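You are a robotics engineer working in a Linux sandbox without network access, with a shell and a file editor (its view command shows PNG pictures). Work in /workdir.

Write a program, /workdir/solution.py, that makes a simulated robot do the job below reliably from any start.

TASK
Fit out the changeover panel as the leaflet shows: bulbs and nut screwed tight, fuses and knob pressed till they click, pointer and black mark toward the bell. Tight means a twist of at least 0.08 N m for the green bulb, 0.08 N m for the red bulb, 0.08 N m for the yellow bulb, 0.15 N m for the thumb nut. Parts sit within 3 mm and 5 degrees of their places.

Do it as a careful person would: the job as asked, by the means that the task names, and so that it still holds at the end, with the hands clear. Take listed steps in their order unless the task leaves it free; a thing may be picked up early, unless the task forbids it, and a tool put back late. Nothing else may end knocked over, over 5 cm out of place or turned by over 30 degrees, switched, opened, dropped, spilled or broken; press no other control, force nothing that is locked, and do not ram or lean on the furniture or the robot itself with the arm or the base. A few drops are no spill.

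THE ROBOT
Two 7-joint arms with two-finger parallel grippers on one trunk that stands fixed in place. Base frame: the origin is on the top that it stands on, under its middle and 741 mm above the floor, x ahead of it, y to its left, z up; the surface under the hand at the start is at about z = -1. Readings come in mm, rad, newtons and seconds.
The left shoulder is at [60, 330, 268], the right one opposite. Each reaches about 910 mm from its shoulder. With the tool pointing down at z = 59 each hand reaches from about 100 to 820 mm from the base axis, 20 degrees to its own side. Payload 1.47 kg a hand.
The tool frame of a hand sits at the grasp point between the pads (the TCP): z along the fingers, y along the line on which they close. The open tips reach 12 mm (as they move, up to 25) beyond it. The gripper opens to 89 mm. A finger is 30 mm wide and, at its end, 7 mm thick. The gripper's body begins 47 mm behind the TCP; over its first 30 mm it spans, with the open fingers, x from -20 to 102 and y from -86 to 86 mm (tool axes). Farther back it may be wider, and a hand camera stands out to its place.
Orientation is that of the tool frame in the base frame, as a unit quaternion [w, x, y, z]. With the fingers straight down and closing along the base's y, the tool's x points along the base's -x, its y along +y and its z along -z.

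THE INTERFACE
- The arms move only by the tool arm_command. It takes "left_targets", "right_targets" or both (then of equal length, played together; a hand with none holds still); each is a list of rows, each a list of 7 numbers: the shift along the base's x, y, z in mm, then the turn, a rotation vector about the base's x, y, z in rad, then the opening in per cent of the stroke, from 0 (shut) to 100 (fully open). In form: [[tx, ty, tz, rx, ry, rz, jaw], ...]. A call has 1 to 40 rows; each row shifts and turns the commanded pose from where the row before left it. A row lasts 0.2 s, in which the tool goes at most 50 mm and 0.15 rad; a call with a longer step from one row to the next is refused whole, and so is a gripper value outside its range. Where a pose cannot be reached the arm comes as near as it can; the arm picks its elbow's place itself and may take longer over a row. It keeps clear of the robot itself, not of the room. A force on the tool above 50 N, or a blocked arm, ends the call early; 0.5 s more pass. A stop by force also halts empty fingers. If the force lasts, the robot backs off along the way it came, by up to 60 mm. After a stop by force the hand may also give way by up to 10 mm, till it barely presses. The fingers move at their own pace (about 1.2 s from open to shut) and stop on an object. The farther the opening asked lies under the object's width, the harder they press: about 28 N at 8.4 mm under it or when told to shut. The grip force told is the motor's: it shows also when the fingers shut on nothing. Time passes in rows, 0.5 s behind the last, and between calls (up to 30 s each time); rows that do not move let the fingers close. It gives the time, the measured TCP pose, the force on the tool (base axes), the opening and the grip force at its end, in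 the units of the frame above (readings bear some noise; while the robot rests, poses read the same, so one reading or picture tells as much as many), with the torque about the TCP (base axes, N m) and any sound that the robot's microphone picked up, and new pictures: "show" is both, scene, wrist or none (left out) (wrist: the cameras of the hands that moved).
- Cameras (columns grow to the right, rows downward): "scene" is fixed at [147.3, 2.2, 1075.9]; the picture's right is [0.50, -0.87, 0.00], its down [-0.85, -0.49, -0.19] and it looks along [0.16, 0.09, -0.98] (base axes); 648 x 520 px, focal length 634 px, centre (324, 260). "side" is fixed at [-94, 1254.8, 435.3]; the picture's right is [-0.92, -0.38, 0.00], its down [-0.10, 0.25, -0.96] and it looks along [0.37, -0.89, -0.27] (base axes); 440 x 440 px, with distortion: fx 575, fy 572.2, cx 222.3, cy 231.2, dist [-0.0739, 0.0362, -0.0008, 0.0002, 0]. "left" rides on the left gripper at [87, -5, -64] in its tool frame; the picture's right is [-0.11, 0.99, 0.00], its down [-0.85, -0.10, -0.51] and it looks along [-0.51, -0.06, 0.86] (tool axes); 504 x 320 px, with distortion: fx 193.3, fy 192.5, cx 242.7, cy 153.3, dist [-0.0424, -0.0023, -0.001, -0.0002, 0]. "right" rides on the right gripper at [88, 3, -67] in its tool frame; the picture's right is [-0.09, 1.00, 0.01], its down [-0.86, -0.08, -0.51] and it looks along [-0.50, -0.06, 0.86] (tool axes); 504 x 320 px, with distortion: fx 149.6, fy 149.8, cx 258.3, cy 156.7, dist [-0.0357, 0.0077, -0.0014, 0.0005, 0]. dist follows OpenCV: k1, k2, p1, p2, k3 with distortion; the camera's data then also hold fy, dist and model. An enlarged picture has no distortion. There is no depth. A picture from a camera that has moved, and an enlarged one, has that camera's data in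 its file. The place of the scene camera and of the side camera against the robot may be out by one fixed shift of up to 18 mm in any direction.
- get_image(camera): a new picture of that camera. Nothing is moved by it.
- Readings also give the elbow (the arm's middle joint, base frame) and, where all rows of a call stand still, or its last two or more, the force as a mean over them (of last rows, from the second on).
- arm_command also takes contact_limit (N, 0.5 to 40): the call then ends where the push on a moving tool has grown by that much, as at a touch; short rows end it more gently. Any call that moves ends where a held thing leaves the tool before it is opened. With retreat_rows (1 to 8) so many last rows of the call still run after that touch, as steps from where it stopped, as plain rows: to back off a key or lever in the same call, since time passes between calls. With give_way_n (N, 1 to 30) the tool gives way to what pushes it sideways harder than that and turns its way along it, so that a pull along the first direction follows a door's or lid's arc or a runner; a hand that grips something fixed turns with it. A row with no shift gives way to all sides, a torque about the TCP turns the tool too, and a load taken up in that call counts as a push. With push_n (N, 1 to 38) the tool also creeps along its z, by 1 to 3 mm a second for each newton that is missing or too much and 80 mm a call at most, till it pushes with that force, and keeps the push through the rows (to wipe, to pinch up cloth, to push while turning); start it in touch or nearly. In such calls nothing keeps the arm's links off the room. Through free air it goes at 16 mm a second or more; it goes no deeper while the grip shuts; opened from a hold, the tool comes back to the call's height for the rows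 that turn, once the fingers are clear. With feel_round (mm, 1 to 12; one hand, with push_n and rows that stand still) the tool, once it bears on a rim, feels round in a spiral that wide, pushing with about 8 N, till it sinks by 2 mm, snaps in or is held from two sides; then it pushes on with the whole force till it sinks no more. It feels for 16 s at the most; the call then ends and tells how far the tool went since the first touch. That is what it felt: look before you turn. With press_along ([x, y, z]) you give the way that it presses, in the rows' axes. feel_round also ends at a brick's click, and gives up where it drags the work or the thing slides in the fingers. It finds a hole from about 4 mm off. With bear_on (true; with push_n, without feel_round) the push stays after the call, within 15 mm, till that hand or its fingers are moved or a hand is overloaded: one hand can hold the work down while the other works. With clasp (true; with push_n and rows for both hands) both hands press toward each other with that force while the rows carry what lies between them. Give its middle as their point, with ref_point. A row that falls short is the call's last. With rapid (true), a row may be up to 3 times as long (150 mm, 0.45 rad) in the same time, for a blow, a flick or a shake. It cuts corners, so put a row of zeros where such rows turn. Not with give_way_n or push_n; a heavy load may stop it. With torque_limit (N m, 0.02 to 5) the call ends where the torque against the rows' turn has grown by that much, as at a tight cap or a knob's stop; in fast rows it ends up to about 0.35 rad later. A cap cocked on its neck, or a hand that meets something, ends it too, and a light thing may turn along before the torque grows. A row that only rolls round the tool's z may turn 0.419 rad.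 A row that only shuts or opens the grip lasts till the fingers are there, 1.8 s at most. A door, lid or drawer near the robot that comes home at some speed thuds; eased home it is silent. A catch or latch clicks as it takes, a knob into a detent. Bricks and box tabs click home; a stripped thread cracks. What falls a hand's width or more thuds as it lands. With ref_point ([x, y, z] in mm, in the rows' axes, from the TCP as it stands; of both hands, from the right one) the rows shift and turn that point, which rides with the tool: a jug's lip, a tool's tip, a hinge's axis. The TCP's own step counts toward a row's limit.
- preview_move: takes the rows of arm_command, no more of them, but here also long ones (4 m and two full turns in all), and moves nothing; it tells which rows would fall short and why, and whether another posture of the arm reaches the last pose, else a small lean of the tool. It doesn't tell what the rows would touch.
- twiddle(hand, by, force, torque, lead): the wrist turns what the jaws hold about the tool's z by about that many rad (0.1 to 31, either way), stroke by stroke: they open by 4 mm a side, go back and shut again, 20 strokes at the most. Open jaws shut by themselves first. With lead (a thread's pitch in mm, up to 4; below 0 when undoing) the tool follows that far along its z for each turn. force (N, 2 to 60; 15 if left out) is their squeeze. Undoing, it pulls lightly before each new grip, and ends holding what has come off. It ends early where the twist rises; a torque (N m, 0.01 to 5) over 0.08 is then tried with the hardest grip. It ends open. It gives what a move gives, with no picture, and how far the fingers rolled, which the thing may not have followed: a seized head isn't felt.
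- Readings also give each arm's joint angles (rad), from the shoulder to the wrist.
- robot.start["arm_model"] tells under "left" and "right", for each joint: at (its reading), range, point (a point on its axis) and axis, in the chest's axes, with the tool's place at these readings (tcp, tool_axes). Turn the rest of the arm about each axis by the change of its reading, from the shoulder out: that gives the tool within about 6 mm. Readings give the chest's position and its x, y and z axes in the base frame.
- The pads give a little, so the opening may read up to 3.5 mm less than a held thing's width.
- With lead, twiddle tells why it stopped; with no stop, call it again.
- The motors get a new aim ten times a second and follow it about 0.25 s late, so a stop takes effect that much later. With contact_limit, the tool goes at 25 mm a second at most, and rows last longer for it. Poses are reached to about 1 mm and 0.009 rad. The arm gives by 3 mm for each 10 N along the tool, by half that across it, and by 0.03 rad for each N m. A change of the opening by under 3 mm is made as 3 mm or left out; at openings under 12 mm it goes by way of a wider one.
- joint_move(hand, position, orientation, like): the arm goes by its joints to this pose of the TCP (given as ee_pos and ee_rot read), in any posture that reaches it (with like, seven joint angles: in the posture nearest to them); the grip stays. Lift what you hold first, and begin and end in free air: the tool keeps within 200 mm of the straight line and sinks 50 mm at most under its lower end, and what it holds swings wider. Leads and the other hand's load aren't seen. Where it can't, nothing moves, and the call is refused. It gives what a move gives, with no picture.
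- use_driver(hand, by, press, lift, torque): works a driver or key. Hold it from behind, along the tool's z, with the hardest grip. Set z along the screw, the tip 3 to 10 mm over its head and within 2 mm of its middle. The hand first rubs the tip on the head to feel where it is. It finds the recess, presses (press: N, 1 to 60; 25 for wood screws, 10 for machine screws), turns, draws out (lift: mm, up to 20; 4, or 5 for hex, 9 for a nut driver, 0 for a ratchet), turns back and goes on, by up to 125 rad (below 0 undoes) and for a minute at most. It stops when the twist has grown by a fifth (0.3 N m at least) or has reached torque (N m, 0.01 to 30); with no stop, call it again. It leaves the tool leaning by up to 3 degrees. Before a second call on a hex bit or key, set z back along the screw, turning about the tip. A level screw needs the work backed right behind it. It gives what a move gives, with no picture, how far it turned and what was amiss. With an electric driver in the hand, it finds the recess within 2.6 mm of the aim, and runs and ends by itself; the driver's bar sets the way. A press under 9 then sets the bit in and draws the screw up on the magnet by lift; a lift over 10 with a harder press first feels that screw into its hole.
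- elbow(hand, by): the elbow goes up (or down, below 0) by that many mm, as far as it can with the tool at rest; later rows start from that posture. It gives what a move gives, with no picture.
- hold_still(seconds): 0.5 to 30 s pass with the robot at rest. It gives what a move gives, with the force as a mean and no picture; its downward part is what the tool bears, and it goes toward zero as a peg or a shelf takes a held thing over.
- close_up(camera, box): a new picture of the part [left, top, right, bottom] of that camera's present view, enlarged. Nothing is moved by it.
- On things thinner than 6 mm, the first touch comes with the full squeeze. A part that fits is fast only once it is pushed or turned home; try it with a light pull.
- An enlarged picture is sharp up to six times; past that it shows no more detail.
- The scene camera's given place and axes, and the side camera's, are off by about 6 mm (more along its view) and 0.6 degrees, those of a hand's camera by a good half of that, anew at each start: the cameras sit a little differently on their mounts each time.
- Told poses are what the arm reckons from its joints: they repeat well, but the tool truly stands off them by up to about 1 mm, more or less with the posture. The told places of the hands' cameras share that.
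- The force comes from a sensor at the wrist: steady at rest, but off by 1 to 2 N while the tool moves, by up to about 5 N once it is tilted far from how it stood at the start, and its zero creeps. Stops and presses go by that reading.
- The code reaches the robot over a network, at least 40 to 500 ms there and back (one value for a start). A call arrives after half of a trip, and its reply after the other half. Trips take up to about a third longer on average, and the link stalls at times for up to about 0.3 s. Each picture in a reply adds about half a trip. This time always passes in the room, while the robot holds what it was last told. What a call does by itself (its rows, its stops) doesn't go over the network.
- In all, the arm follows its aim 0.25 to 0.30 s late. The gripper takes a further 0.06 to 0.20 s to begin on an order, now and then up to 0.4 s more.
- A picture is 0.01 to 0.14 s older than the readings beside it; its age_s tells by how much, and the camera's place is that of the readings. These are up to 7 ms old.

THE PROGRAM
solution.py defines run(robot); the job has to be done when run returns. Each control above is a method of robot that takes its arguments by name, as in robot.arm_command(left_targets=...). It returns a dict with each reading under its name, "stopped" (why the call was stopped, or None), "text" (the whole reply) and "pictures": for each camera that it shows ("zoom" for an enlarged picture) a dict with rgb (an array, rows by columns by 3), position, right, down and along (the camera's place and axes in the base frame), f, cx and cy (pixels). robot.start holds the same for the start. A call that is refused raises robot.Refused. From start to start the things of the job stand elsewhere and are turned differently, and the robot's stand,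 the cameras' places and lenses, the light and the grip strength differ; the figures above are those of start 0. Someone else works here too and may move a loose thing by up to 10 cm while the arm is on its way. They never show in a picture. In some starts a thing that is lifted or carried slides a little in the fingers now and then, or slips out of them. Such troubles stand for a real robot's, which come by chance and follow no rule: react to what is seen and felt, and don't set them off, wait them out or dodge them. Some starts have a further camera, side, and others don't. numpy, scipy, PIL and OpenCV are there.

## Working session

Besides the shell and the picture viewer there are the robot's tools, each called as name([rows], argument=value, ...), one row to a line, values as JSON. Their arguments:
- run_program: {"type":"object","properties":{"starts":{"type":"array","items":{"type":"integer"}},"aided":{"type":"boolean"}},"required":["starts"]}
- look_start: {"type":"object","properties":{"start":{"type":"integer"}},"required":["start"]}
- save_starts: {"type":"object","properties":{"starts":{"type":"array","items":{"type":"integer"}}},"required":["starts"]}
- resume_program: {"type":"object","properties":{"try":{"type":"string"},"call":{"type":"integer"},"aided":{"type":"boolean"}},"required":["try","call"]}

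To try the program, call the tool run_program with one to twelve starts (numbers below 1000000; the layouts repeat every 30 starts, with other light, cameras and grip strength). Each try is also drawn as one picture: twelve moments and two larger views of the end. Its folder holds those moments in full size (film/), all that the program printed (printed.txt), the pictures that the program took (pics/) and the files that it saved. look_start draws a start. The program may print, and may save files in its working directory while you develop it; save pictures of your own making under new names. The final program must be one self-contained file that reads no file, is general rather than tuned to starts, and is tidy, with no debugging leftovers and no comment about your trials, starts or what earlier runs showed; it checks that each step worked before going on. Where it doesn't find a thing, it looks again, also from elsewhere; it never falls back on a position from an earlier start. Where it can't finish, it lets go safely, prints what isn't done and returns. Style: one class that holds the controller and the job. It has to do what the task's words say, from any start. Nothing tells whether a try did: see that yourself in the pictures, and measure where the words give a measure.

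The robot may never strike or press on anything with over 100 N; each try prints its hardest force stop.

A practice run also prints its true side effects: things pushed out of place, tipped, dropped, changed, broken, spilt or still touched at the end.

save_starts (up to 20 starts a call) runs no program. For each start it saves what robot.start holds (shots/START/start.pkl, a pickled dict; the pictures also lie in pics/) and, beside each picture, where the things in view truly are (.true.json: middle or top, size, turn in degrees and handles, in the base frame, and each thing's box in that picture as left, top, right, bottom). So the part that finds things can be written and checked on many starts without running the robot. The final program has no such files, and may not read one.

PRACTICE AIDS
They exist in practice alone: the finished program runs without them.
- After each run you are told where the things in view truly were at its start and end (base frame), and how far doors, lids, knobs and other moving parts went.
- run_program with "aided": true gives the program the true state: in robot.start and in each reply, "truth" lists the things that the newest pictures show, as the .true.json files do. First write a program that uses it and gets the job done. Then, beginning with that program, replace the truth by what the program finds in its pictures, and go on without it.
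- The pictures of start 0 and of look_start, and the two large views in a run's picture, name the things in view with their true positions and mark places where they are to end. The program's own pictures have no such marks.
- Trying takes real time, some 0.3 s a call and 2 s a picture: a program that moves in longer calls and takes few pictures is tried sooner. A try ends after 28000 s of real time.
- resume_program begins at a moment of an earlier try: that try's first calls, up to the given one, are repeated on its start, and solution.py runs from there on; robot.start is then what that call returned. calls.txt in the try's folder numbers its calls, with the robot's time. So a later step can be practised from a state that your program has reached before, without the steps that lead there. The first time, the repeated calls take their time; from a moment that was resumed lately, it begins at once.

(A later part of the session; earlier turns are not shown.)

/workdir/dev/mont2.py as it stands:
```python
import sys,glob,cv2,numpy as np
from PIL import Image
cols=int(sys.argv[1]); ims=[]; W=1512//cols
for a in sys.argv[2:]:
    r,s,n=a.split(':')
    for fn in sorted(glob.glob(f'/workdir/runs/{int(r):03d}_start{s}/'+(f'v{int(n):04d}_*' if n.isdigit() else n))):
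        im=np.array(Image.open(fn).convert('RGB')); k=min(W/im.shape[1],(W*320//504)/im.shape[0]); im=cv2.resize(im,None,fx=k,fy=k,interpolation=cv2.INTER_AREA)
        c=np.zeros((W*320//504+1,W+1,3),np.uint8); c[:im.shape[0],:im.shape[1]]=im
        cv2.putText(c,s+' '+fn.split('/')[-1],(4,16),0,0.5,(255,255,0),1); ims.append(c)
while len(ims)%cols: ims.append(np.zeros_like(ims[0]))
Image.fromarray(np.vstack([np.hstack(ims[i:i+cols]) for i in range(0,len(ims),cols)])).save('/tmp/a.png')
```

```bash
cd /workdir && sed -n '218,224p;288,296p' runs/023_start6/calls.txt | cut -c1-300; ls runs/023_start6 | grep -v "^[vw]0" | head -30; cat dev/balls.py; python3 dev/mont2.py 2 23:6:294 23:2:322; grep -n "c3[01][0-9]\]\|c32[0-2]\]\|c2[6-9][0-9]\]" runs/023_start2/log.txt | grep -v " > " | cut -c1-200; grep leads runs/023_start2/log.txt
```

```text
218 415.0 s close_up
219 432.8 s arm_command
220 435.1 s joint_move
221 436.9 s joint_move
222 438.5 s joint_move
223 441.1 s joint_move
224 443.7 s joint_move
288 599.4 s joint_move
289 601.5 s joint_move
290 602.5 s arm_command
291 602.7 s close_up
292 604.4 s arm_command
293 605.6 s arm_command
294 605.8 s close_up
295 607.0 s arm_command
296 608.6 s arm_command
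calls.txt
film
film.png
log.txt
pics
printed.txt
solution.py
st0.pkl
st127.pkl
st180.pkl
st203.pkl
st222.pkl
st296.pkl
st364.pkl
st431.pkl
st45.pkl
st495.pkl
st562.pkl
st627.pkl
st694.pkl
st74.pkl
exec(open('dev/lib.py').read())
ims=[]
for s,c in [(6,'side'),(13,'scene'),(6,'scene')]:
    d=shot(s); p=d['pictures'][c]; v=make_view(p,camera_pose(p)); k=640/p['rgb'].shape[0]
    im=cv2.resize(p['rgb'],None,fx=k,fy=k,interpolation=cv2.INTER_CUBIC)
    for h in('left','right'):
        arm=make_arm(d['arm_model'][h],shift(*d['chest position']))

        C=apply(inverse(v.pose),link_centres(arm,np.array(d[h+'_joint angles']))[0])
        for cc,b in zip(C,LINK_BALLS):
            u=project(v,cc)*k; cv2.circle(im,(int(u[0]),int(u[1])),int(k*v.f*b[4]/max(cc[2],50)),[(255,0,0),(0,160,0),(0,0,255)][int(b[0])%3],1,cv2.LINE_AA)
    ims.append(im[:,:660])
montage(ims,3,'pics/a.png')
157:[548 c260] refit knob 0.78 [ 0.11 -0.09 -0.03  0.07 -0.   -0.23] 0.78 0.46
158:[552 c262] gripped 12.00 12 25.60 [ 0.2 -0.1 -0.1]
159:[554 c264] hold knob 0.89 [-0.01 -0.04 -0.1  -0.01  0.46  0.04] 12.00
160:[563 c268] hold knob 0.94 [-0.01  0.02  0.    0.01 -0.08  0.03] 12.00
161:[563 c269] panel 0.83 [ 1.22 -0.31 -0.43] [-0.13  0.04  0.23]
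163:[570 c271] sunk knob [ 0.35 -0.38 10.62 -0.06  0.07 -0.22]
164:[571 c273] hold knob 0.92 [-0.03  0.01 -0.    0.01 -0.14  0.03] 12.00
165:[571 c274] panel 0.85 [-0.47  0.39  0.1 ] [-0.12  0.06  0.01]
167:[578 c276] sunk knob [ 0.31 -0.47  9.92  0.08  0.07 -0.25]
169:[581 c277] sunk knob [ 0.33 -0.5   1.44  0.59 -2.04 -0.02]
178:[599 c288] inspect knob 0.86 [-0.03 -0.36  0.16 -0.05 -0.02 -0.16]
179:[599 c288] SAVED 288
180:[599 c288] examine [355.   335.    16.65]
181:[619 c298] located [(np.float64(0.36), 57), (np.float64(0.32), 55), (np.float64(0.32), 131), (np.float64(0.31), 118), (np.float64(0.28), 129), (np.float64(0.27), 63), (np.float64(0.27), 132), (np.
182:[619 c298] examine [285.   320.    16.65]
183:[642 c308] located [(np.float64(0.35), 60), (np.float64(0.33), 60), (np.float64(0.31), 123), (np.float64(0.3), 123), (np.float64(0.28), 107), (np.float64(0.25), 67), (np.float64(0.19), 115), (np.f
184:[642 c308] examine [320.   390.    16.65]
185:[668 c318] located [(np.float64(0.08), 105), (np.float64(0.08), 110), (np.float64(0.08), 110), (np.float64(0.07), 96), (np.float64(0.07), 104), (np.float64(0.07), 109), (np.float64(0.06), 105), (n
186:[668 c318] examine [631.3  595.62   6.71]
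187:[681 c322] located [(np.float64(0.61), 110), (np.float64(0.61), 110), (np.float64(0.61), 110), (np.float64(0.6), 109), (np.float64(0.59), 110), (np.float64(0.51), 110), (np.float64(0.5), 110), (np
188:[681 c322] examined gong 0.61 [619.94 631.07  45.82] 109.68
189:[681 c322] PLAN gong left True 3.93 56 74 51.71 [629.23 632.58  49.19] 109.68 [ 354.15 -139.33   31.65] 0.00
[86 c45] leads [] [('gong', None)]
[149 c68] leads [[355.0, 335.0, 17.0], [285.0, 320.0, 17.0], [320.0, 390.0, 17.0]] [('gong', None)]
[718 c340] leads [[285.0, 320.0, 17.0], [300.0, -225.0, 17.0], [310.0, -305.0, 17.0]] [('gong', None)]
```

View /tmp/a.png

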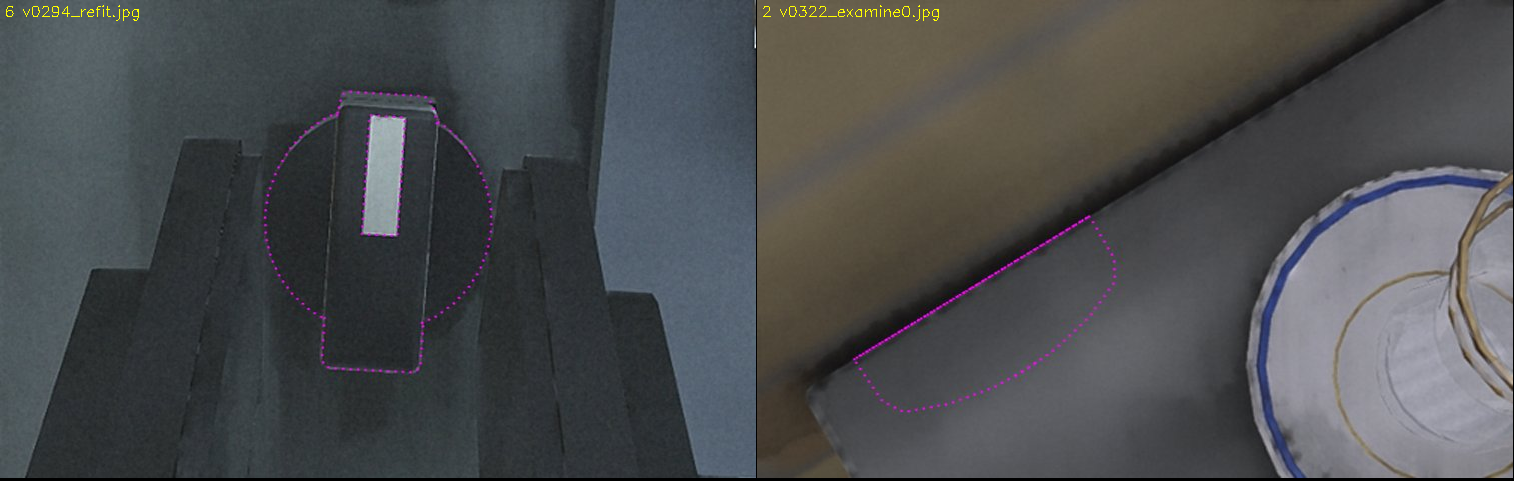

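```bash
cd /workdir && wc -l src/*.py && ls dev && ls -d runs/* 2>/dev/null | tail -5; ls
```

```text
  111 src/a_head.py
  162 src/b_kit.py
  323 src/c_vision.py
  180 src/d_arm.py
  243 src/e_motion.py
  141 src/f_look.py
  301 src/g_plan.py
  321 src/h_work.py
 1782 total
balls.py
cal0.pkl
dbg.py
depth.py
det.py
e1.py
e10.py
e2.py
e3.py
e4.py
e5.py
e6.py
e7.py
e8.py
e9.py
ed.py
lib.py
main.py
measure.py
measure2.py
measure3.py
mont.py
mont2.py
plan.py
press.py
reach.py
sl.sh
t.py
tri.py
why.py
xlib.py
runs/022_start6
runs/022_start8
runs/022_start9
runs/023_start2
runs/023_start6
__pycache__
build.sh
dev
pics
runs
shots
solution.py
src
start0
survey.py
```

```bash
cd /workdir && cat src/a_head.py src/b_kit.py src/c_vision.py
```

```text
"""Fits out the changeover panel with two arms, in the order of its leaflet.

Lengths are in mm, angles in rad unless a name says degrees, and a pose is a 4 x 4 matrix.
The functions model the kit, the cameras and the arms; the class Fitter does the job.
"""
import contextlib
import copy
import itertools
import re
from types import SimpleNamespace

import cv2
import numpy as np
from scipy import ndimage
from scipy.spatial import ConvexHull
from scipy.spatial.transform import Rotation

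# ---------------------------------------------------------------- poses

X, Y, Z = np.eye(3)
DOWN = np.diag([-1.0, 1.0, -1.0, 1.0])


def shift(*offset):
    pose = np.eye(4)
    pose[:3, 3] = offset
    return pose


def spin(vector):
    pose = np.eye(4)
    pose[:3, :3] = cv2.Rodrigues(np.array(vector, float))[0]
    return pose


def turn(axis, degrees):
    return spin(axis * np.radians(degrees))


def inverse(pose):
    back = np.eye(4)
    back[:3, :3] = pose[:3, :3].T
    back[:3, 3] = -pose[:3, :3].T @ pose[:3, 3]
    return back


def apply(pose, points):
    return np.asarray(points, float) @ pose[:3, :3].T + pose[:3, 3]


def nudged(pose, step):
    """The pose shifted by step[:3] and turned about its own origin by step[3:], in outer axes."""
    moved = spin(step[3:6]) @ pose
    moved[:3, 3] = pose[:3, 3] + step[:3]
    return moved


def step_to(start, goal):
    """The step that nudges start into goal."""
    rotation = Rotation.from_matrix(goal[:3, :3] @ start[:3, :3].T).as_rotvec()
    return np.r_[goal[:3, 3] - start[:3, 3], rotation]


def norm(vectors):
    return np.linalg.norm(vectors, axis=-1)


def heading(vector):
    return np.degrees(np.arctan2(vector[1], vector[0]))


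def degrees_between(a, b):
    return np.degrees(np.arccos(np.clip(np.dot(a, b) / norm(a) / norm(b), -1, 1)))


def raised(pose, height):
    return shift(0, 0, height) @ pose


# ---------------------------------------------------------------- shapes

def box(width, length, bottom, top, x=0.0, y=0.0, rounding=0.0):
    """Corner points of a box, or of a flat rectangle where bottom and top agree."""
    half = np.array([width, length, top - bottom]) / 2
    signs = np.array(list(itertools.product((-1, 1), repeat=3)))
    bulges = np.array(list(itertools.product((0, 1), repeat=3))[1:], float)
    bulges *= rounding / norm(bulges)[:, None]
    points = (signs[:, None] * (half - rounding + bulges)).reshape(-1, 3)
    return (points if rounding else points[::len(bulges)]) + [x, y, (top + bottom) / 2]


def lathe(*profile, x=0.0, y=0.0, sides=32):
    """Points of a round body from its (radius, height) pairs; one pair makes a flat disc."""
    angles = np.arange(sides) * 2 * np.pi / sides
    return np.vstack([np.c_[x + r * np.cos(angles), y + r * np.sin(angles), np.full(sides, z)]
                      for r, z in profile])


def hull_planes(points):
    """Rows [normal, offset] of a convex body's faces; a point inside gives values below zero."""
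    return np.unique(ConvexHull(points).equations.round(3), axis=0)


def shape(solids, marks=(), hidden=(), is_black=False):
    """A model made of convex solids, flat marks on them, and solids that only hide things."""
    pieces = [*solids, *marks]
    ends = np.cumsum([len(piece) for piece in pieces])
    return SimpleNamespace(points=np.vstack(pieces), spans=list(zip([0, *ends], ends)),
                           solids=[*solids, *hidden], is_black=is_black,
                           hulls=[hull_planes(solid) for solid in (*solids, *hidden)])


# ---------------------------------------------------------------- the kit

# The panel's frame: origin under its middle, y from the fuses toward the lamps and the bell.
COLUMNS = {"green": -124.8, "red": -57.8, "yellow": 9.2}
BOARD_TOP, BASE_TOP, SOCKET_TOP, COVER_TOP, SHOULDER_TOP, STUD_TOP = 22, 42, 49, 52, 52, 65
BASE_Y, SOCKET_Y = -50, 70
SWITCH, POST = {"x": 108, "y": -50}, {"x": 108, "y": 64}


def panel_shape():
    solids = [box(330, 220, 0, BOARD_TOP, rounding=2),
              box(46.4, 58.4, BOARD_TOP - 2, 48, rounding=1.5, **SWITCH),
              lathe((3, 48), (3, 63.6), (1.9, STUD_TOP), sides=16, **SWITCH),
              lathe((17, BOARD_TOP), (17, 40), **POST),
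              lathe((7, 40), (7, SHOULDER_TOP), **POST),
              lathe((2.9, SHOULDER_TOP), (2.9, 63.6), (1.9, STUD_TOP), sides=16, **POST)]
    marks = [lathe((17, 40), **POST), lathe((7, SHOULDER_TOP), **POST)]
    marks += [lathe((3, 48.2), x=SWITCH["x"] + dx, y=SWITCH["y"] + dy, sides=16)
              for dx in (-14, 0, 14) for dy in (-20, 20)]
    for x in COLUMNS.values():
        socket = {"x": x, "y": SOCKET_Y}
        solids += [lathe((22, BOARD_TOP), (22, 26), (14.5, 31), **socket),
                   lathe((14, 31), (14, SOCKET_TOP), **socket),
                   box(32, 72, BOARD_TOP, BASE_TOP - 0.2, x, BASE_Y)]
        marks += [lathe((22, 26), **socket), lathe((14, SOCKET_TOP), **socket),
                  lathe((8, SOCKET_TOP), **socket),
                  box(32, 72, BASE_TOP - 0.2, BASE_TOP - 0.2, x, BASE_Y),
                  box(10.6, 44.4, BASE_TOP - 0.2, BASE_TOP - 0.2, x, BASE_Y)]
        marks += [lathe((2.5, BASE_TOP + 0.2), x=x, y=BASE_Y + dy, sides=16) for dy in (-31, 31)]
    return shape(solids, marks)


LEAFLET_LEAN = shift(0, -76, 0) @ turn(X, 60)
# Each part's frame: origin under its middle and z up, as it sits on the panel.
SHAPES = {
    "panel": panel_shape(),
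    "leaflet": shape([apply(LEAFLET_LEAN, box(420, 304, -2, 0, 0, 152))]),
    "tea glass": shape([lathe((30, 0), (52, 19))], [lathe((52, 19))], [lathe((25, 0), (25, 90))]),
    "tin": shape([lathe((37, 0), (37, 108))], [lathe((37, 108))]),
    "bulb block": shape([box(45, 200, 0, 24)],
                        [box(45, 200, 24, 24), *(lathe((7.4, 24), y=y) for y in (-68, 0, 68))]),
    "grooved block": shape([box(44, 210, 0, 19)], [box(16.5, 210, 19, 19, x) for x in (-13.75, 13.75)]),
    "fuse": shape([box(10, 44, 0, 12, rounding=1), box(22, 52, 12, 20, rounding=1.8),
                   box(16.2, 40, 20, 36, rounding=2.8)], [box(4, 26, 36.2, 36.2)]),
    "cover": shape([box(54, 66, 0, 30)],
                   [box(54, 66, 0, 0), box(54, 66, 30, 30), lathe((4.4, 30)), box(7, 12, 30.2, 30.2, 0, 25.6),
                    *(box(7, 7, 30.2, 30.2, x, y) for x, y in ((22, 0), (-22, 0), (0, -25)))]),
    "knob": shape([lathe((15, 0), (15, 5)), box(11.9, 32, 4, 21, 0, 1, rounding=1.1)],
                  [box(4.2, 14.2, 21.2, 21.2, 0, 9)], is_black=True),
    "gong": shape([lathe((28.1, 0), (28, 10), (25.8, 14), (18, 17.3), (10, 19.2), (3.2, 20), sides=48)],
                  [lathe((28.1, 0), sides=48), lathe((3.2, 20))]),
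    "nut": shape([lathe((11.5, 0), (11.5, 14))], [lathe((11.5, 14)), lathe((3.2, 14)), lathe((3.2, 0))]),
    "bulb": shape([lathe((5.9, 0), (6.9, 1), (6.9, 15.2)), lathe((11, 15.2), (14.1, 23.4)),
                   lathe((14.1, 23.4), (14.1, 53), (13.6, 56), (10.8, 59.5), (5.6, 60.7))]),
}

# Points of each part and the colour that shows there; a bulb's glass has the bulb's own colour.
TINTS = {
    "fuse": {"yellow": [(0, -12, 4), (0, 12, 4)], "pale": [(0, -10, 30), (0, 10, 30), (0, 23, 16), (0, -23, 16)]},
    "cover": {"red": [(0, -25, 30)], "green": [(-22, 0, 30)], "yellow": [(22, 0, 30)]},
    "knob": {"pale": [(0, 6, 21.2), (0, 12, 21.2)], "dark": [(0, -5, 21), (0, -10, 21)]},
    "gong": {},
    "nut": {"yellow": [(7, 0, 13), (-7, 0, 13), (0, 7, 13), (0, -7, 13)]},
    "bulb": {None: [(0, 0, 36), (0, 0, 44), (0, 0, 52)]},
}
ON_SIDE = turn(Y, -90)
ROUND = ("gong", "nut", "bulb")
MARKED = ("cover", "knob")


def lying(kind, attitude, yaws):
    """Poses of a thing that rests on the origin in an attitude, turned by each of yaws degrees."""
    points = apply(attitude, SHAPES[kind].points)
    low, high = points.min(0), points.max(0)
    return [turn(Z, yaw) @ shift(*-(low + high)[:2] / 2, -low[2]) @ attitude for yaw in yaws]


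def stances(kind):
    """The poses in which a thing may lie on the table."""
    yaws = [0] if kind in ("gong", "nut", "tin", "tea glass") else range(0, 180, 3) if "block" in kind else range(0, 360, 10)
    return lying(kind, ON_SIDE if kind in ("fuse", "bulb") else np.eye(4), yaws)


def any_stances(kind):
    """Poses, some 15 degrees apart, for every way in which a part may have come to rest."""
    poses = []
    for tilt in range(0, 91 if kind == "nut" else 181, 15):
        count = 1 if kind in ROUND else max(1, 2 * round(5 * np.sin(np.radians(tilt)) + 0.3))
        for roll in np.arange(count) * 180 / count:
            poses += lying(kind, turn(Y, -tilt) @ turn(Z, roll), range(0, 360, 10))
    return np.array(poses)


def middle_of(kind, pose):
    points = SHAPES[kind].points
    return apply(pose, (points.min(0) + points.max(0)) / 2)


def tilt_of(pose):
    return degrees_between(pose[:3, 2], Z)


def skew(kind, a, b):
    """By how many degrees two poses of a part differ; a round part's turn about its axis does not count."""
    return degrees_between(a[:3, 2], b[:3, 2]) if kind in ROUND else np.degrees(norm(step_to(a, b)[3:]))


def plainest(kind, pose):
    """Of the poses in which a symmetrical part looks the same, the one whose x and z point up the most."""
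    yaws = range(360) if kind in ROUND else (0, 180) if kind == "fuse" else (0,)
    if kind == "nut" and pose[2, 2] < 0:
        pose = pose @ shift(*2 * middle_of(kind, np.eye(4))) @ turn(X, 180)
    return max((pose @ turn(Z, yaw) for yaw in yaws), key=lambda twin: twin[2, 0])


def seat(kind, x, y, z, yaws, rim, rest=0.0, push=5, colour=None, clicks=0, lead=None, torque=None):
    """A part's place on the panel, with each pose in which it fits there.

    Off its hole the part stops rim mm too high; in its hole it rests that high till it is fastened.
    """
    return SimpleNamespace(kind=kind, colour=colour, name=" ".join(filter(None, (colour, kind))),
                           poses=np.array([shift(x, y, z) @ turn(Z, yaw) for yaw in yaws]),
                           rim=rim, rest=rest, push=push, clicks=clicks, lead=lead, torque=torque)


ANY_WAY = range(0, 360, 15)
SEATS = [*(seat("fuse", x, BASE_Y, 30, (0, 180), rim=12, rest=6, push=12, clicks=24) for x in COLUMNS.values()),
         seat("cover", **SWITCH, z=BOARD_TOP, yaws=[0], rim=26),
         seat("knob", **SWITCH, z=52.8, yaws=[0], rim=12, rest=1.5, push=9, clicks=34),
         seat("gong", **POST, z=35, yaws=ANY_WAY, rim=13),
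         seat("nut", **POST, z=55, yaws=ANY_WAY, rim=10, rest=5.3, lead=1.0, torque=0.22),
         *(seat("bulb", x, SOCKET_Y, 33.5, ANY_WAY, rim=15.5, rest=7, colour=colour, lead=2.8, torque=0.12)
           for colour, x in COLUMNS.items())]


def grip(frames, width, face, avoid=None, cost=0.0):
    """A way to pinch a part along the y of each frame: pads on the face and off what is wider.

    Both are given as (half width, bottom, top) in the frame's x and z.
    """
    def spread(half, bottom, top):
        return np.array([(x, 0, z) for x in np.linspace(-half, half, 7) for z in np.linspace(bottom, top, 7)])

    return SimpleNamespace(frames=frames, width=width, face=spread(*face), avoid=avoid and spread(*avoid),
                           cost=cost)


def endwise(length):
    return [shift(0, 0, length / 2) @ turn(X, way) for way in (90, -90)]


ALONG, ACROSS, AROUND = ([turn(Z, yaw) for yaw in yaws] for yaws in ((0, 180), (90, 270), ANY_WAY))
GRIPS = {
    "fuse": [grip(ALONG, 40, (7, 25, 35), (11, 0, 20)), grip(ALONG, 52, (10, 13, 19)),
             grip(ACROSS, 16, (10, 23, 35), (26, 0, 20)), grip(endwise(36), 36, (4, -10, 10), cost=0.5)],
    "cover": [grip(ALONG, 66, (10, 13, 29)), grip(ACROSS, 54, (10, 13, 29))],
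    "knob": [grip(ACROSS, 12, (10, 9, 20), (15, 0, 5)), grip(shift(*Y) @ ALONG, 32, (5, 6, 20), cost=2)],
    "gong": [grip(AROUND, 56, (0, 4, 10))],
    "nut": [grip(AROUND, 22.5, (0, 4, 14))],
    "bulb": [grip(AROUND, 28, (0, 28, 50)), grip(endwise(61), 61, (3, -3, 3), cost=1)],
}

# ---------------------------------------------------------------- fitting shapes to pictures

def camera_pose(picture):
    pose = shift(*picture["position"])
    u, _, vt = np.linalg.svd(np.array([picture["right"], picture["down"], picture["along"]]).T)
    pose[:3, :3] = u @ vt
    return pose


def make_view(picture, pose, screens=()):
    """An enlarged picture with its camera's pose and the convex solids (camera frame) in its way."""
    rgb = np.asarray(picture["rgb"], np.float32)
    light = cv2.GaussianBlur(rgb + 30, (0, 0), 0.8)
    return SimpleNamespace(rgb=rgb, light=light, tone=np.log(light), pose=pose, f=picture["f"],
                           centre=np.array([picture["cx"], picture["cy"]]) - 0.5,
                           size=np.array(rgb.shape[1::-1]),
                           screens=[hull_planes(screen) for screen in screens], own_screens=len(screens))


def project(view, points):
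    """Pixels of points that are given in the camera's frame."""
    return view.centre + view.f * points[..., :2] / np.maximum(points[..., 2:], 5.0)


def pixels_of(view, points):
    return project(view, apply(inverse(view.pose), points))


def in_picture(view, pixels, margin=3):
    return ((pixels > margin) & (pixels < view.size - 1 - margin)).all(-1)


def sample(image, pixels):
    grid = np.asarray(pixels, np.float32).reshape(len(pixels), -1, 2)
    values = cv2.remap(image, grid, None, cv2.INTER_LINEAR, borderMode=cv2.BORDER_REPLICATE)
    return values.reshape(pixels.shape[:-1] + image.shape[2:])


def behind(hulls, eye, points, skin):
    """Which points a convex solid, shrunk by skin, hides from the eye."""
    hidden = np.zeros(len(points), bool)
    for planes in hulls:
        near = planes[:, :3] @ eye + planes[:, 3] + skin
        far = points @ planes[:, :3].T + planes[:, 3] + skin
        open_to_doubt = np.flatnonzero(~((near > 0) & (far > 0)).any(1))
        far = far[open_to_doubt]
        crossing = near / (near - far + 1e-12)
        enter = np.where(near > 0, crossing, 0).max(1)
        leave = np.where(far > 0, crossing, 1).min(1)
        hidden[open_to_doubt[enter < leave]] = True
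    return hidden


def outline(model, placed, view, spacing=4.0):
    """Samples along the visible edges of a model that is placed in the camera's frame."""
    seen = apply(placed, model.points)
    pixels = project(view, seen)
    firsts, seconds, shares, pieces = [], [], [], []
    for piece, (low, high) in enumerate(model.spans):
        ring = low + cv2.convexHull(pixels[low:high].astype(np.float32), returnPoints=False)[:, 0]
        after = np.roll(ring, -1)
        lengths = np.minimum(norm(pixels[after] - pixels[ring]), 1500.0) + 1e-9
        run = np.cumsum(lengths)
        count = max(8, int(run[-1] / spacing))
        stations = (np.arange(count) + 0.5) * run[-1] / count
        side = np.searchsorted(run, stations)
        firsts.append(ring[side])
        seconds.append(after[side])
        shares.append(1 - (run[side] - stations) / lengths[side])
        pieces.append(np.full(count, piece))
    first, second, share, piece = map(np.concatenate, (firsts, seconds, shares, pieces))
    points = seen[first] + share[:, None] * (seen[second] - seen[first])
    keep = in_picture(view, project(view, points)) & (np.minimum(seen[first, 2], seen[second, 2]) > 5)
    back = inverse(placed)
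    keep[keep] = ~behind(model.hulls, back[:3, 3], apply(back, points[keep]), 0.15)
    keep[keep] = ~behind(view.screens, np.zeros(3), points[keep], 0.0)
    if model.is_black:
        dark = keep & (piece < len(model.solids))
        keep[dark] = ~(behind(model.hulls, back[:3, 3], apply(back, 1.5 * points[dark]), 0.3)
                       | behind(view.screens[:view.own_screens], np.zeros(3), 1.5 * points[dark], 0.0))
    along = (pixels[second] - pixels[first])[keep]
    normals = np.c_[along[:, 1], -along[:, 0]] / (norm(along)[:, None] + 1e-9)
    return SimpleNamespace(first=first[keep], second=second[keep], share=share[keep, None],
                           piece=piece[keep], normals=normals, pixels=project(view, points[keep]),
                           scale=view.f / points[keep, 2])


def nearest_edges(view, edges, reach):
    """For each sample, the offset (pixels) and strength (0 to 1) of the best edge across it.

    An edge lies where the brightness changes fastest, and is as strong as the ratio of that change.
    """
    reach = np.maximum(reach * edges.scale, 1.5)[:, None]
    half = int(min(reach.max(), 40)) + 2
    offsets = np.arange(-half, half + 0.1, 0.5)
    tangents = edges.normals[:, ::-1] * [1, -1]
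    line = edges.pixels[:, None] + offsets[:, None] * edges.normals[:, None]
    light = sum(sample(view.light, line + k * tangents[:, None]) for k in (-1.5, 0, 1.5)) / 3
    slope = norm(light[:, 2:] - light[:, :-2])
    before, here, after = slope[:, :-2], slope[:, 1:-1], slope[:, 2:]
    ratio = norm(np.log(light[:, 3:-1] / light[:, 1:-3]))
    offsets = offsets[2:-2]
    strength = np.clip(ratio - 0.015, 0, None) / (ratio + 0.08) * ((here >= before) & (here > after))
    merit = strength * np.exp(-0.5 * (offsets / reach) ** 2) * (np.abs(offsets) <= reach + 0.5)
    best = np.arange(len(merit)), merit.argmax(1)
    bend = np.minimum(before[best] - 2 * here[best] + after[best], -1e-9)
    fine = np.clip(0.25 * (before[best] - after[best]) / bend, -0.25, 0.25)
    return offsets[best[1]] + fine, strength[best] * (merit[best] > 0)


def adjust(sightings, spread, reaches, spacing=4.0):
    """Finds the unknowns that lay model edges on picture edges.

    sightings(unknowns) lists (model, its pose in the camera's frame, view); the unknowns start
    at zero and are believed within spread. Edges are sought as far (mm) as each of reaches in
    turn. Gives the unknowns and, for each sighting, how well it matches, from 0 to 1.
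    """
    spread = np.asarray(spread, float)
    free = np.flatnonzero(spread)
    unknowns = np.zeros(len(spread))

    def misses(values, targets):
        found = []
        for (model, placed, view), (edges, goal, _) in zip(sightings(values), targets):
            points = model.points[edges.first] * (1 - edges.share) + model.points[edges.second] * edges.share
            found.append((project(view, apply(placed, points)) * edges.normals).sum(1) - goal)
        return found

    for reach in reaches:
        targets = []
        for model, placed, view in sightings(unknowns):
            edges = outline(model, placed, view, spacing)
            offset, strength = nearest_edges(view, edges, reach) if len(edges.pixels) else np.zeros((2, 0))
            targets.append((edges, (edges.pixels * edges.normals).sum(1) + offset, strength))
        miss = np.concatenate(misses(unknowns, targets))
        strength = np.concatenate([target[2] for target in targets])
        width = np.maximum(0.3 * reach * np.concatenate([target[0].scale for target in targets]), 0.5)
        slopes = np.array([np.concatenate(misses(unknowns + 1e-3 * spread * (np.arange(len(spread)) == k),
                                                 targets)) - miss for k in free]).T / 1e-3
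        step = np.zeros(len(free))
        for _ in range(5):
            weight = 0.2 * strength / width ** 2 / (1 + ((miss + slopes @ step) / width / 2) ** 2) ** 2
            step = -np.linalg.solve(slopes.T * weight @ slopes + np.eye(len(free)),
                                    slopes.T @ (weight * miss) + unknowns[free] / spread[free])
        unknowns[free] += step * spread[free]
    matches = [np.sum(np.minimum(2 * strength, 1) * np.exp(-0.5 * (miss / np.maximum(0.3 * edges.scale, 1.2)) ** 2))
               / max(len(miss), 25) for miss, (edges, _, strength) in zip(misses(unknowns, targets), targets)]
    return unknowns, matches


def fit_pose(model, pose, views, spread, reaches, axes=np.eye(4)):
    """Refines a pose, free by spread along and about the given axes. Also gives the mean match."""
    middle = shift(*(model.points.min(0) + model.points.max(0)) / 2)
    start, back = inverse(axes) @ pose @ middle, inverse(middle)

    def posed(step):
        return axes @ nudged(start, step) @ back

    step, matches = adjust(lambda step: [(model, inverse(view.pose) @ posed(step), view) for view in views],
                           spread, reaches, spacing=3.0)
    return posed(step), float(np.mean(matches))


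def plan_view(view, spot, extent, grain):
    """The view turned straight down and cut to a square around spot, grain mm to the pixel.

    Its field holds the edges' doubled directions, each of a length up to 1.
    """
    pose = shift(*view.pose[:3, 3]) @ DOWN
    local = apply(inverse(pose), spot)
    half = int(extent / grain)
    plan = SimpleNamespace(pose=pose, f=local[2] / grain, centre=half - local[:2] / grain,
                           size=np.array([2 * half + 1] * 2), screens=[], own_screens=0)
    steps = (np.arange(4 * half + 2) - 0.5) * grain / 2 - half * grain
    pixels = pixels_of(view, spot + np.stack(np.broadcast_arrays(-steps, steps[:, None], 0), -1))
    coarseness = view.f / norm(local) * grain / 4
    tone = sample(cv2.GaussianBlur(view.tone, (0, 0), coarseness) if coarseness > 0.8 else view.tone, pixels)
    dx, dy = (cv2.Sobel(tone, -1, *order) / 4 for order in ((1, 0), (0, 1)))
    power = (dx * dx + dy * dy).sum(2)
    field = np.dstack([(dx * dx - dy * dy).sum(2), 2 * (dx * dy).sum(2)])
    field *= (in_picture(view, pixels) / (power + 0.015))[..., None]
    plan.field = cv2.resize(cv2.GaussianBlur(field, (0, 0), 1.0), tuple(plan.size),
                            interpolation=cv2.INTER_AREA)
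    return plan


def score_maps(model, stances, view, spot, radius, grain):
    """How well a model matches in each stance, at each point of a grid within radius of spot."""
    points = carried(np.array(stances), model.points)
    height = points[..., 2].max(1).mean() / 2
    middle = np.array(spot, float) + height * Z
    lean = norm((middle - view.pose[:3, 3])[:2]) / max(view.pose[2, 3] - middle[2], 1)
    size = 1.15 * norm(points[..., :2]).max() + min(lean, 3) * height + 5 * grain
    plan = plan_view(view, middle, radius + size, grain)
    room = int(radius / grain)
    scores = []
    for stance in stances:
        edges = outline(model, inverse(plan.pose) @ shift(*spot) @ stance, plan, spacing=1.0)
        doubled = (edges.normals[:, 0] + 1j * edges.normals[:, 1]) ** 2 / max(len(edges.pixels), 1)
        stencil = np.zeros((*(plan.size - 2 * room), 2), np.float32)
        column, row = np.clip(np.rint(edges.pixels).astype(int) - room, 0, len(stencil) - 1).T
        np.add.at(stencil, (row, column), np.c_[doubled.real, doubled.imag])
        scores.append(cv2.matchTemplate(plan.field, stencil, cv2.TM_CCORR))
    return np.array(scores)


def peaks_of(scores, stances, spot, grain, count):
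    """The best (score, pose) in score maps, each at a place of its own."""
    best = scores.max(0)
    room = len(best) // 2
    peaks = np.argwhere(best == ndimage.maximum_filter(best, 15))
    peaks = peaks[np.argsort(-best[tuple(peaks.T)])[:count]]
    return [(best[row, column], shift(*(spot + grain * np.array([room - column, row - room, 0])))
             @ stances[scores[:, row, column].argmax()]) for row, column in peaks]


def search(model, stances, view, spot, radius, grain, count=1):
    """The likeliest (score, pose) of a model within radius of spot, lying in one of the stances."""
    return peaks_of(score_maps(model, stances, view, spot, radius, grain), stances, spot, grain, count)


def tint_of(rgb):
    """The name of a colour that is given as a multiple of the table's."""
    red, green, blue = rgb
    if red > 1.7 * green and red > 1.5 * blue:
        return "red"
    if green > 1.3 * red and green > 1.1 * blue:
        return "green"
    if min(red, green) > 1.3 * blue:
        return "yellow"
    return "pale" if rgb.mean() > 1.1 else "dark"


def tint_match(kind, colour, pose, view, grey):
    """The share of a part's visible colour points that have their colour in the view."""
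    placed = inverse(view.pose) @ pose
    eye, agreed = inverse(placed)[:3, 3], []
    for tint, points in TINTS.get(kind, {}).items():
        for point in np.array(points, float):
            others = [planes for planes in SHAPES[kind].hulls if (planes @ [*point, 1]).max() > 0]
            seen = apply(placed, point[None])
            pixel = project(view, seen)
            if in_picture(view, pixel) & ~behind(others, eye, point[None], 0) & ~behind(view.screens, 0 * X, seen, 0):
                agreed.append(tint_of((sample(view.rgb, pixel)[0] + 4) / (grey + 4)) == (tint or colour))
    return np.mean(agreed) if agreed else 1.0


def table_grey(view, spot):
    """The table's colour around a spot on it: the median of the duller pixels there."""
    ring = np.vstack([lathe((radius, 0)) for radius in (35, 45, 60, 80)]) + spot
    pixels = np.clip(pixels_of(view, ring), 0, view.size - 1)
    colours = sample(view.rgb, pixels)
    dull = (np.ptp(colours, axis=1) < 0.3 * colours.max(1)) & (colours.mean(1) > 45) & (colours.mean(1) < 165)
    return np.median(colours[dull], axis=0) if dull.sum() > 10 else np.full(3, 85.0)


def new_part(kind, colour, pose, worth):
    return SimpleNamespace(kind=kind, colour=colour, pose=pose, worth=worth, seat=None, sounds=[],
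                           is_examined=False, is_fast=False)


def either_way(kind, pose):
    """The pose, and the half turn from it where only the part's marks tell the two apart."""
    return [pose, pose @ turn(Z, 180)] if kind in MARKED else [pose]


def colours_of(kind):
    return list(COLUMNS) if kind == "bulb" else [None]


def is_mistaken(part, pose, view):
    """Whether the colours in a view suit another bulb, or the part turned end for end, clearly better."""
    grey = table_grey(view, pose[:3, 3])
    best = max(tint_match(part.kind, colour, twin, view, grey)
               for twin in either_way(part.kind, pose) for colour in colours_of(part.kind))
    return best > tint_match(part.kind, part.colour, pose, view, grey) + 0.55


def detect(kind, view, spot, radius, count, obstacles=()):
    """What looks like the thing, lying flat within radius of spot and outside the obstacles."""
    found = []
    for score, guess in search(SHAPES[kind], stances(kind), view, spot, radius, 2.5 if "block" in kind else 1.5, count):
        middle = middle_of(kind, guess)
        if score < 0.22 or gaps(obstacles, middle) < 2:
            continue
        grey = table_grey(view, np.r_[middle[:2], spot[2]])
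        for start in either_way(kind, guess):
            pose, match = fit_pose(SHAPES[kind], start, [view], [3, 3, 0.5, 0.01, 0.01, 0.15], (3, 2, 1.5, 1, 1))
            found += [new_part(kind, colour, pose, match + score + tint_match(kind, colour, pose, view, grey) - 1)
                      for colour in colours_of(kind)]
    return found


def locate(kind, colour, views, spots, obstacles):
    """The likeliest pose of a part that rests anyhow on one of the spots, from views taken all round."""
    model, guesses = SHAPES[kind], []
    for spot in spots:
        poses = any_stances(kind)
        scores = score_maps(model, poses, views[0], spot, 36, 2.0)
        kept = np.argsort(-scores.max((1, 2)))[:500]
        scores = scores[kept] + sum(score_maps(model, poses[kept], view, spot, 36, 2.0) for view in views[1:])
        guesses += [peak for one, pose in zip(scores, poses[kept]) for peak in peaks_of(one[None], [pose], spot, 2.0, 2)]
    tried, found = [], []
    for _, guess in sorted(guesses, key=lambda peak: -peak[0])[:600]:
        points = apply(guess, model.points)
        if (len(tried) == 16 or any(norm(points[:, None] - other).min(1).mean() < 4 for other in tried)
                or gaps(obstacles, points.mean(0)) < 0):
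            continue
        tried.append(points)
        rough, _ = fit_pose(model, guess, views, [8, 8, 8, 0.2, 0.2, 0.2], (6, 5, 4, 3, 2))
        for start in either_way(kind, rough):
            pose, match = fit_pose(model, start, views, [3, 3, 3, 0.1, 0.1, 0.1], (2, 1.5, 1, 0.7))
            tint = np.mean([tint_match(kind, colour, pose, view, table_grey(view, spots[0])) for view in views])
            overlap = max(0, -2 - gaps(obstacles, apply(pose, model.points)).min())
            found.append(new_part(kind, colour, plainest(kind, pose), match + 0.4 * (tint - 1) - 0.02 * overlap))
    LOG("located", [(round(p.worth, 2), round(tilt_of(p.pose))) for p in sorted(found, key=lambda p: -p.worth)[:8]])
    return max(found, key=worth_of, default=None)


def worth_of(part):
    return part.worth
```

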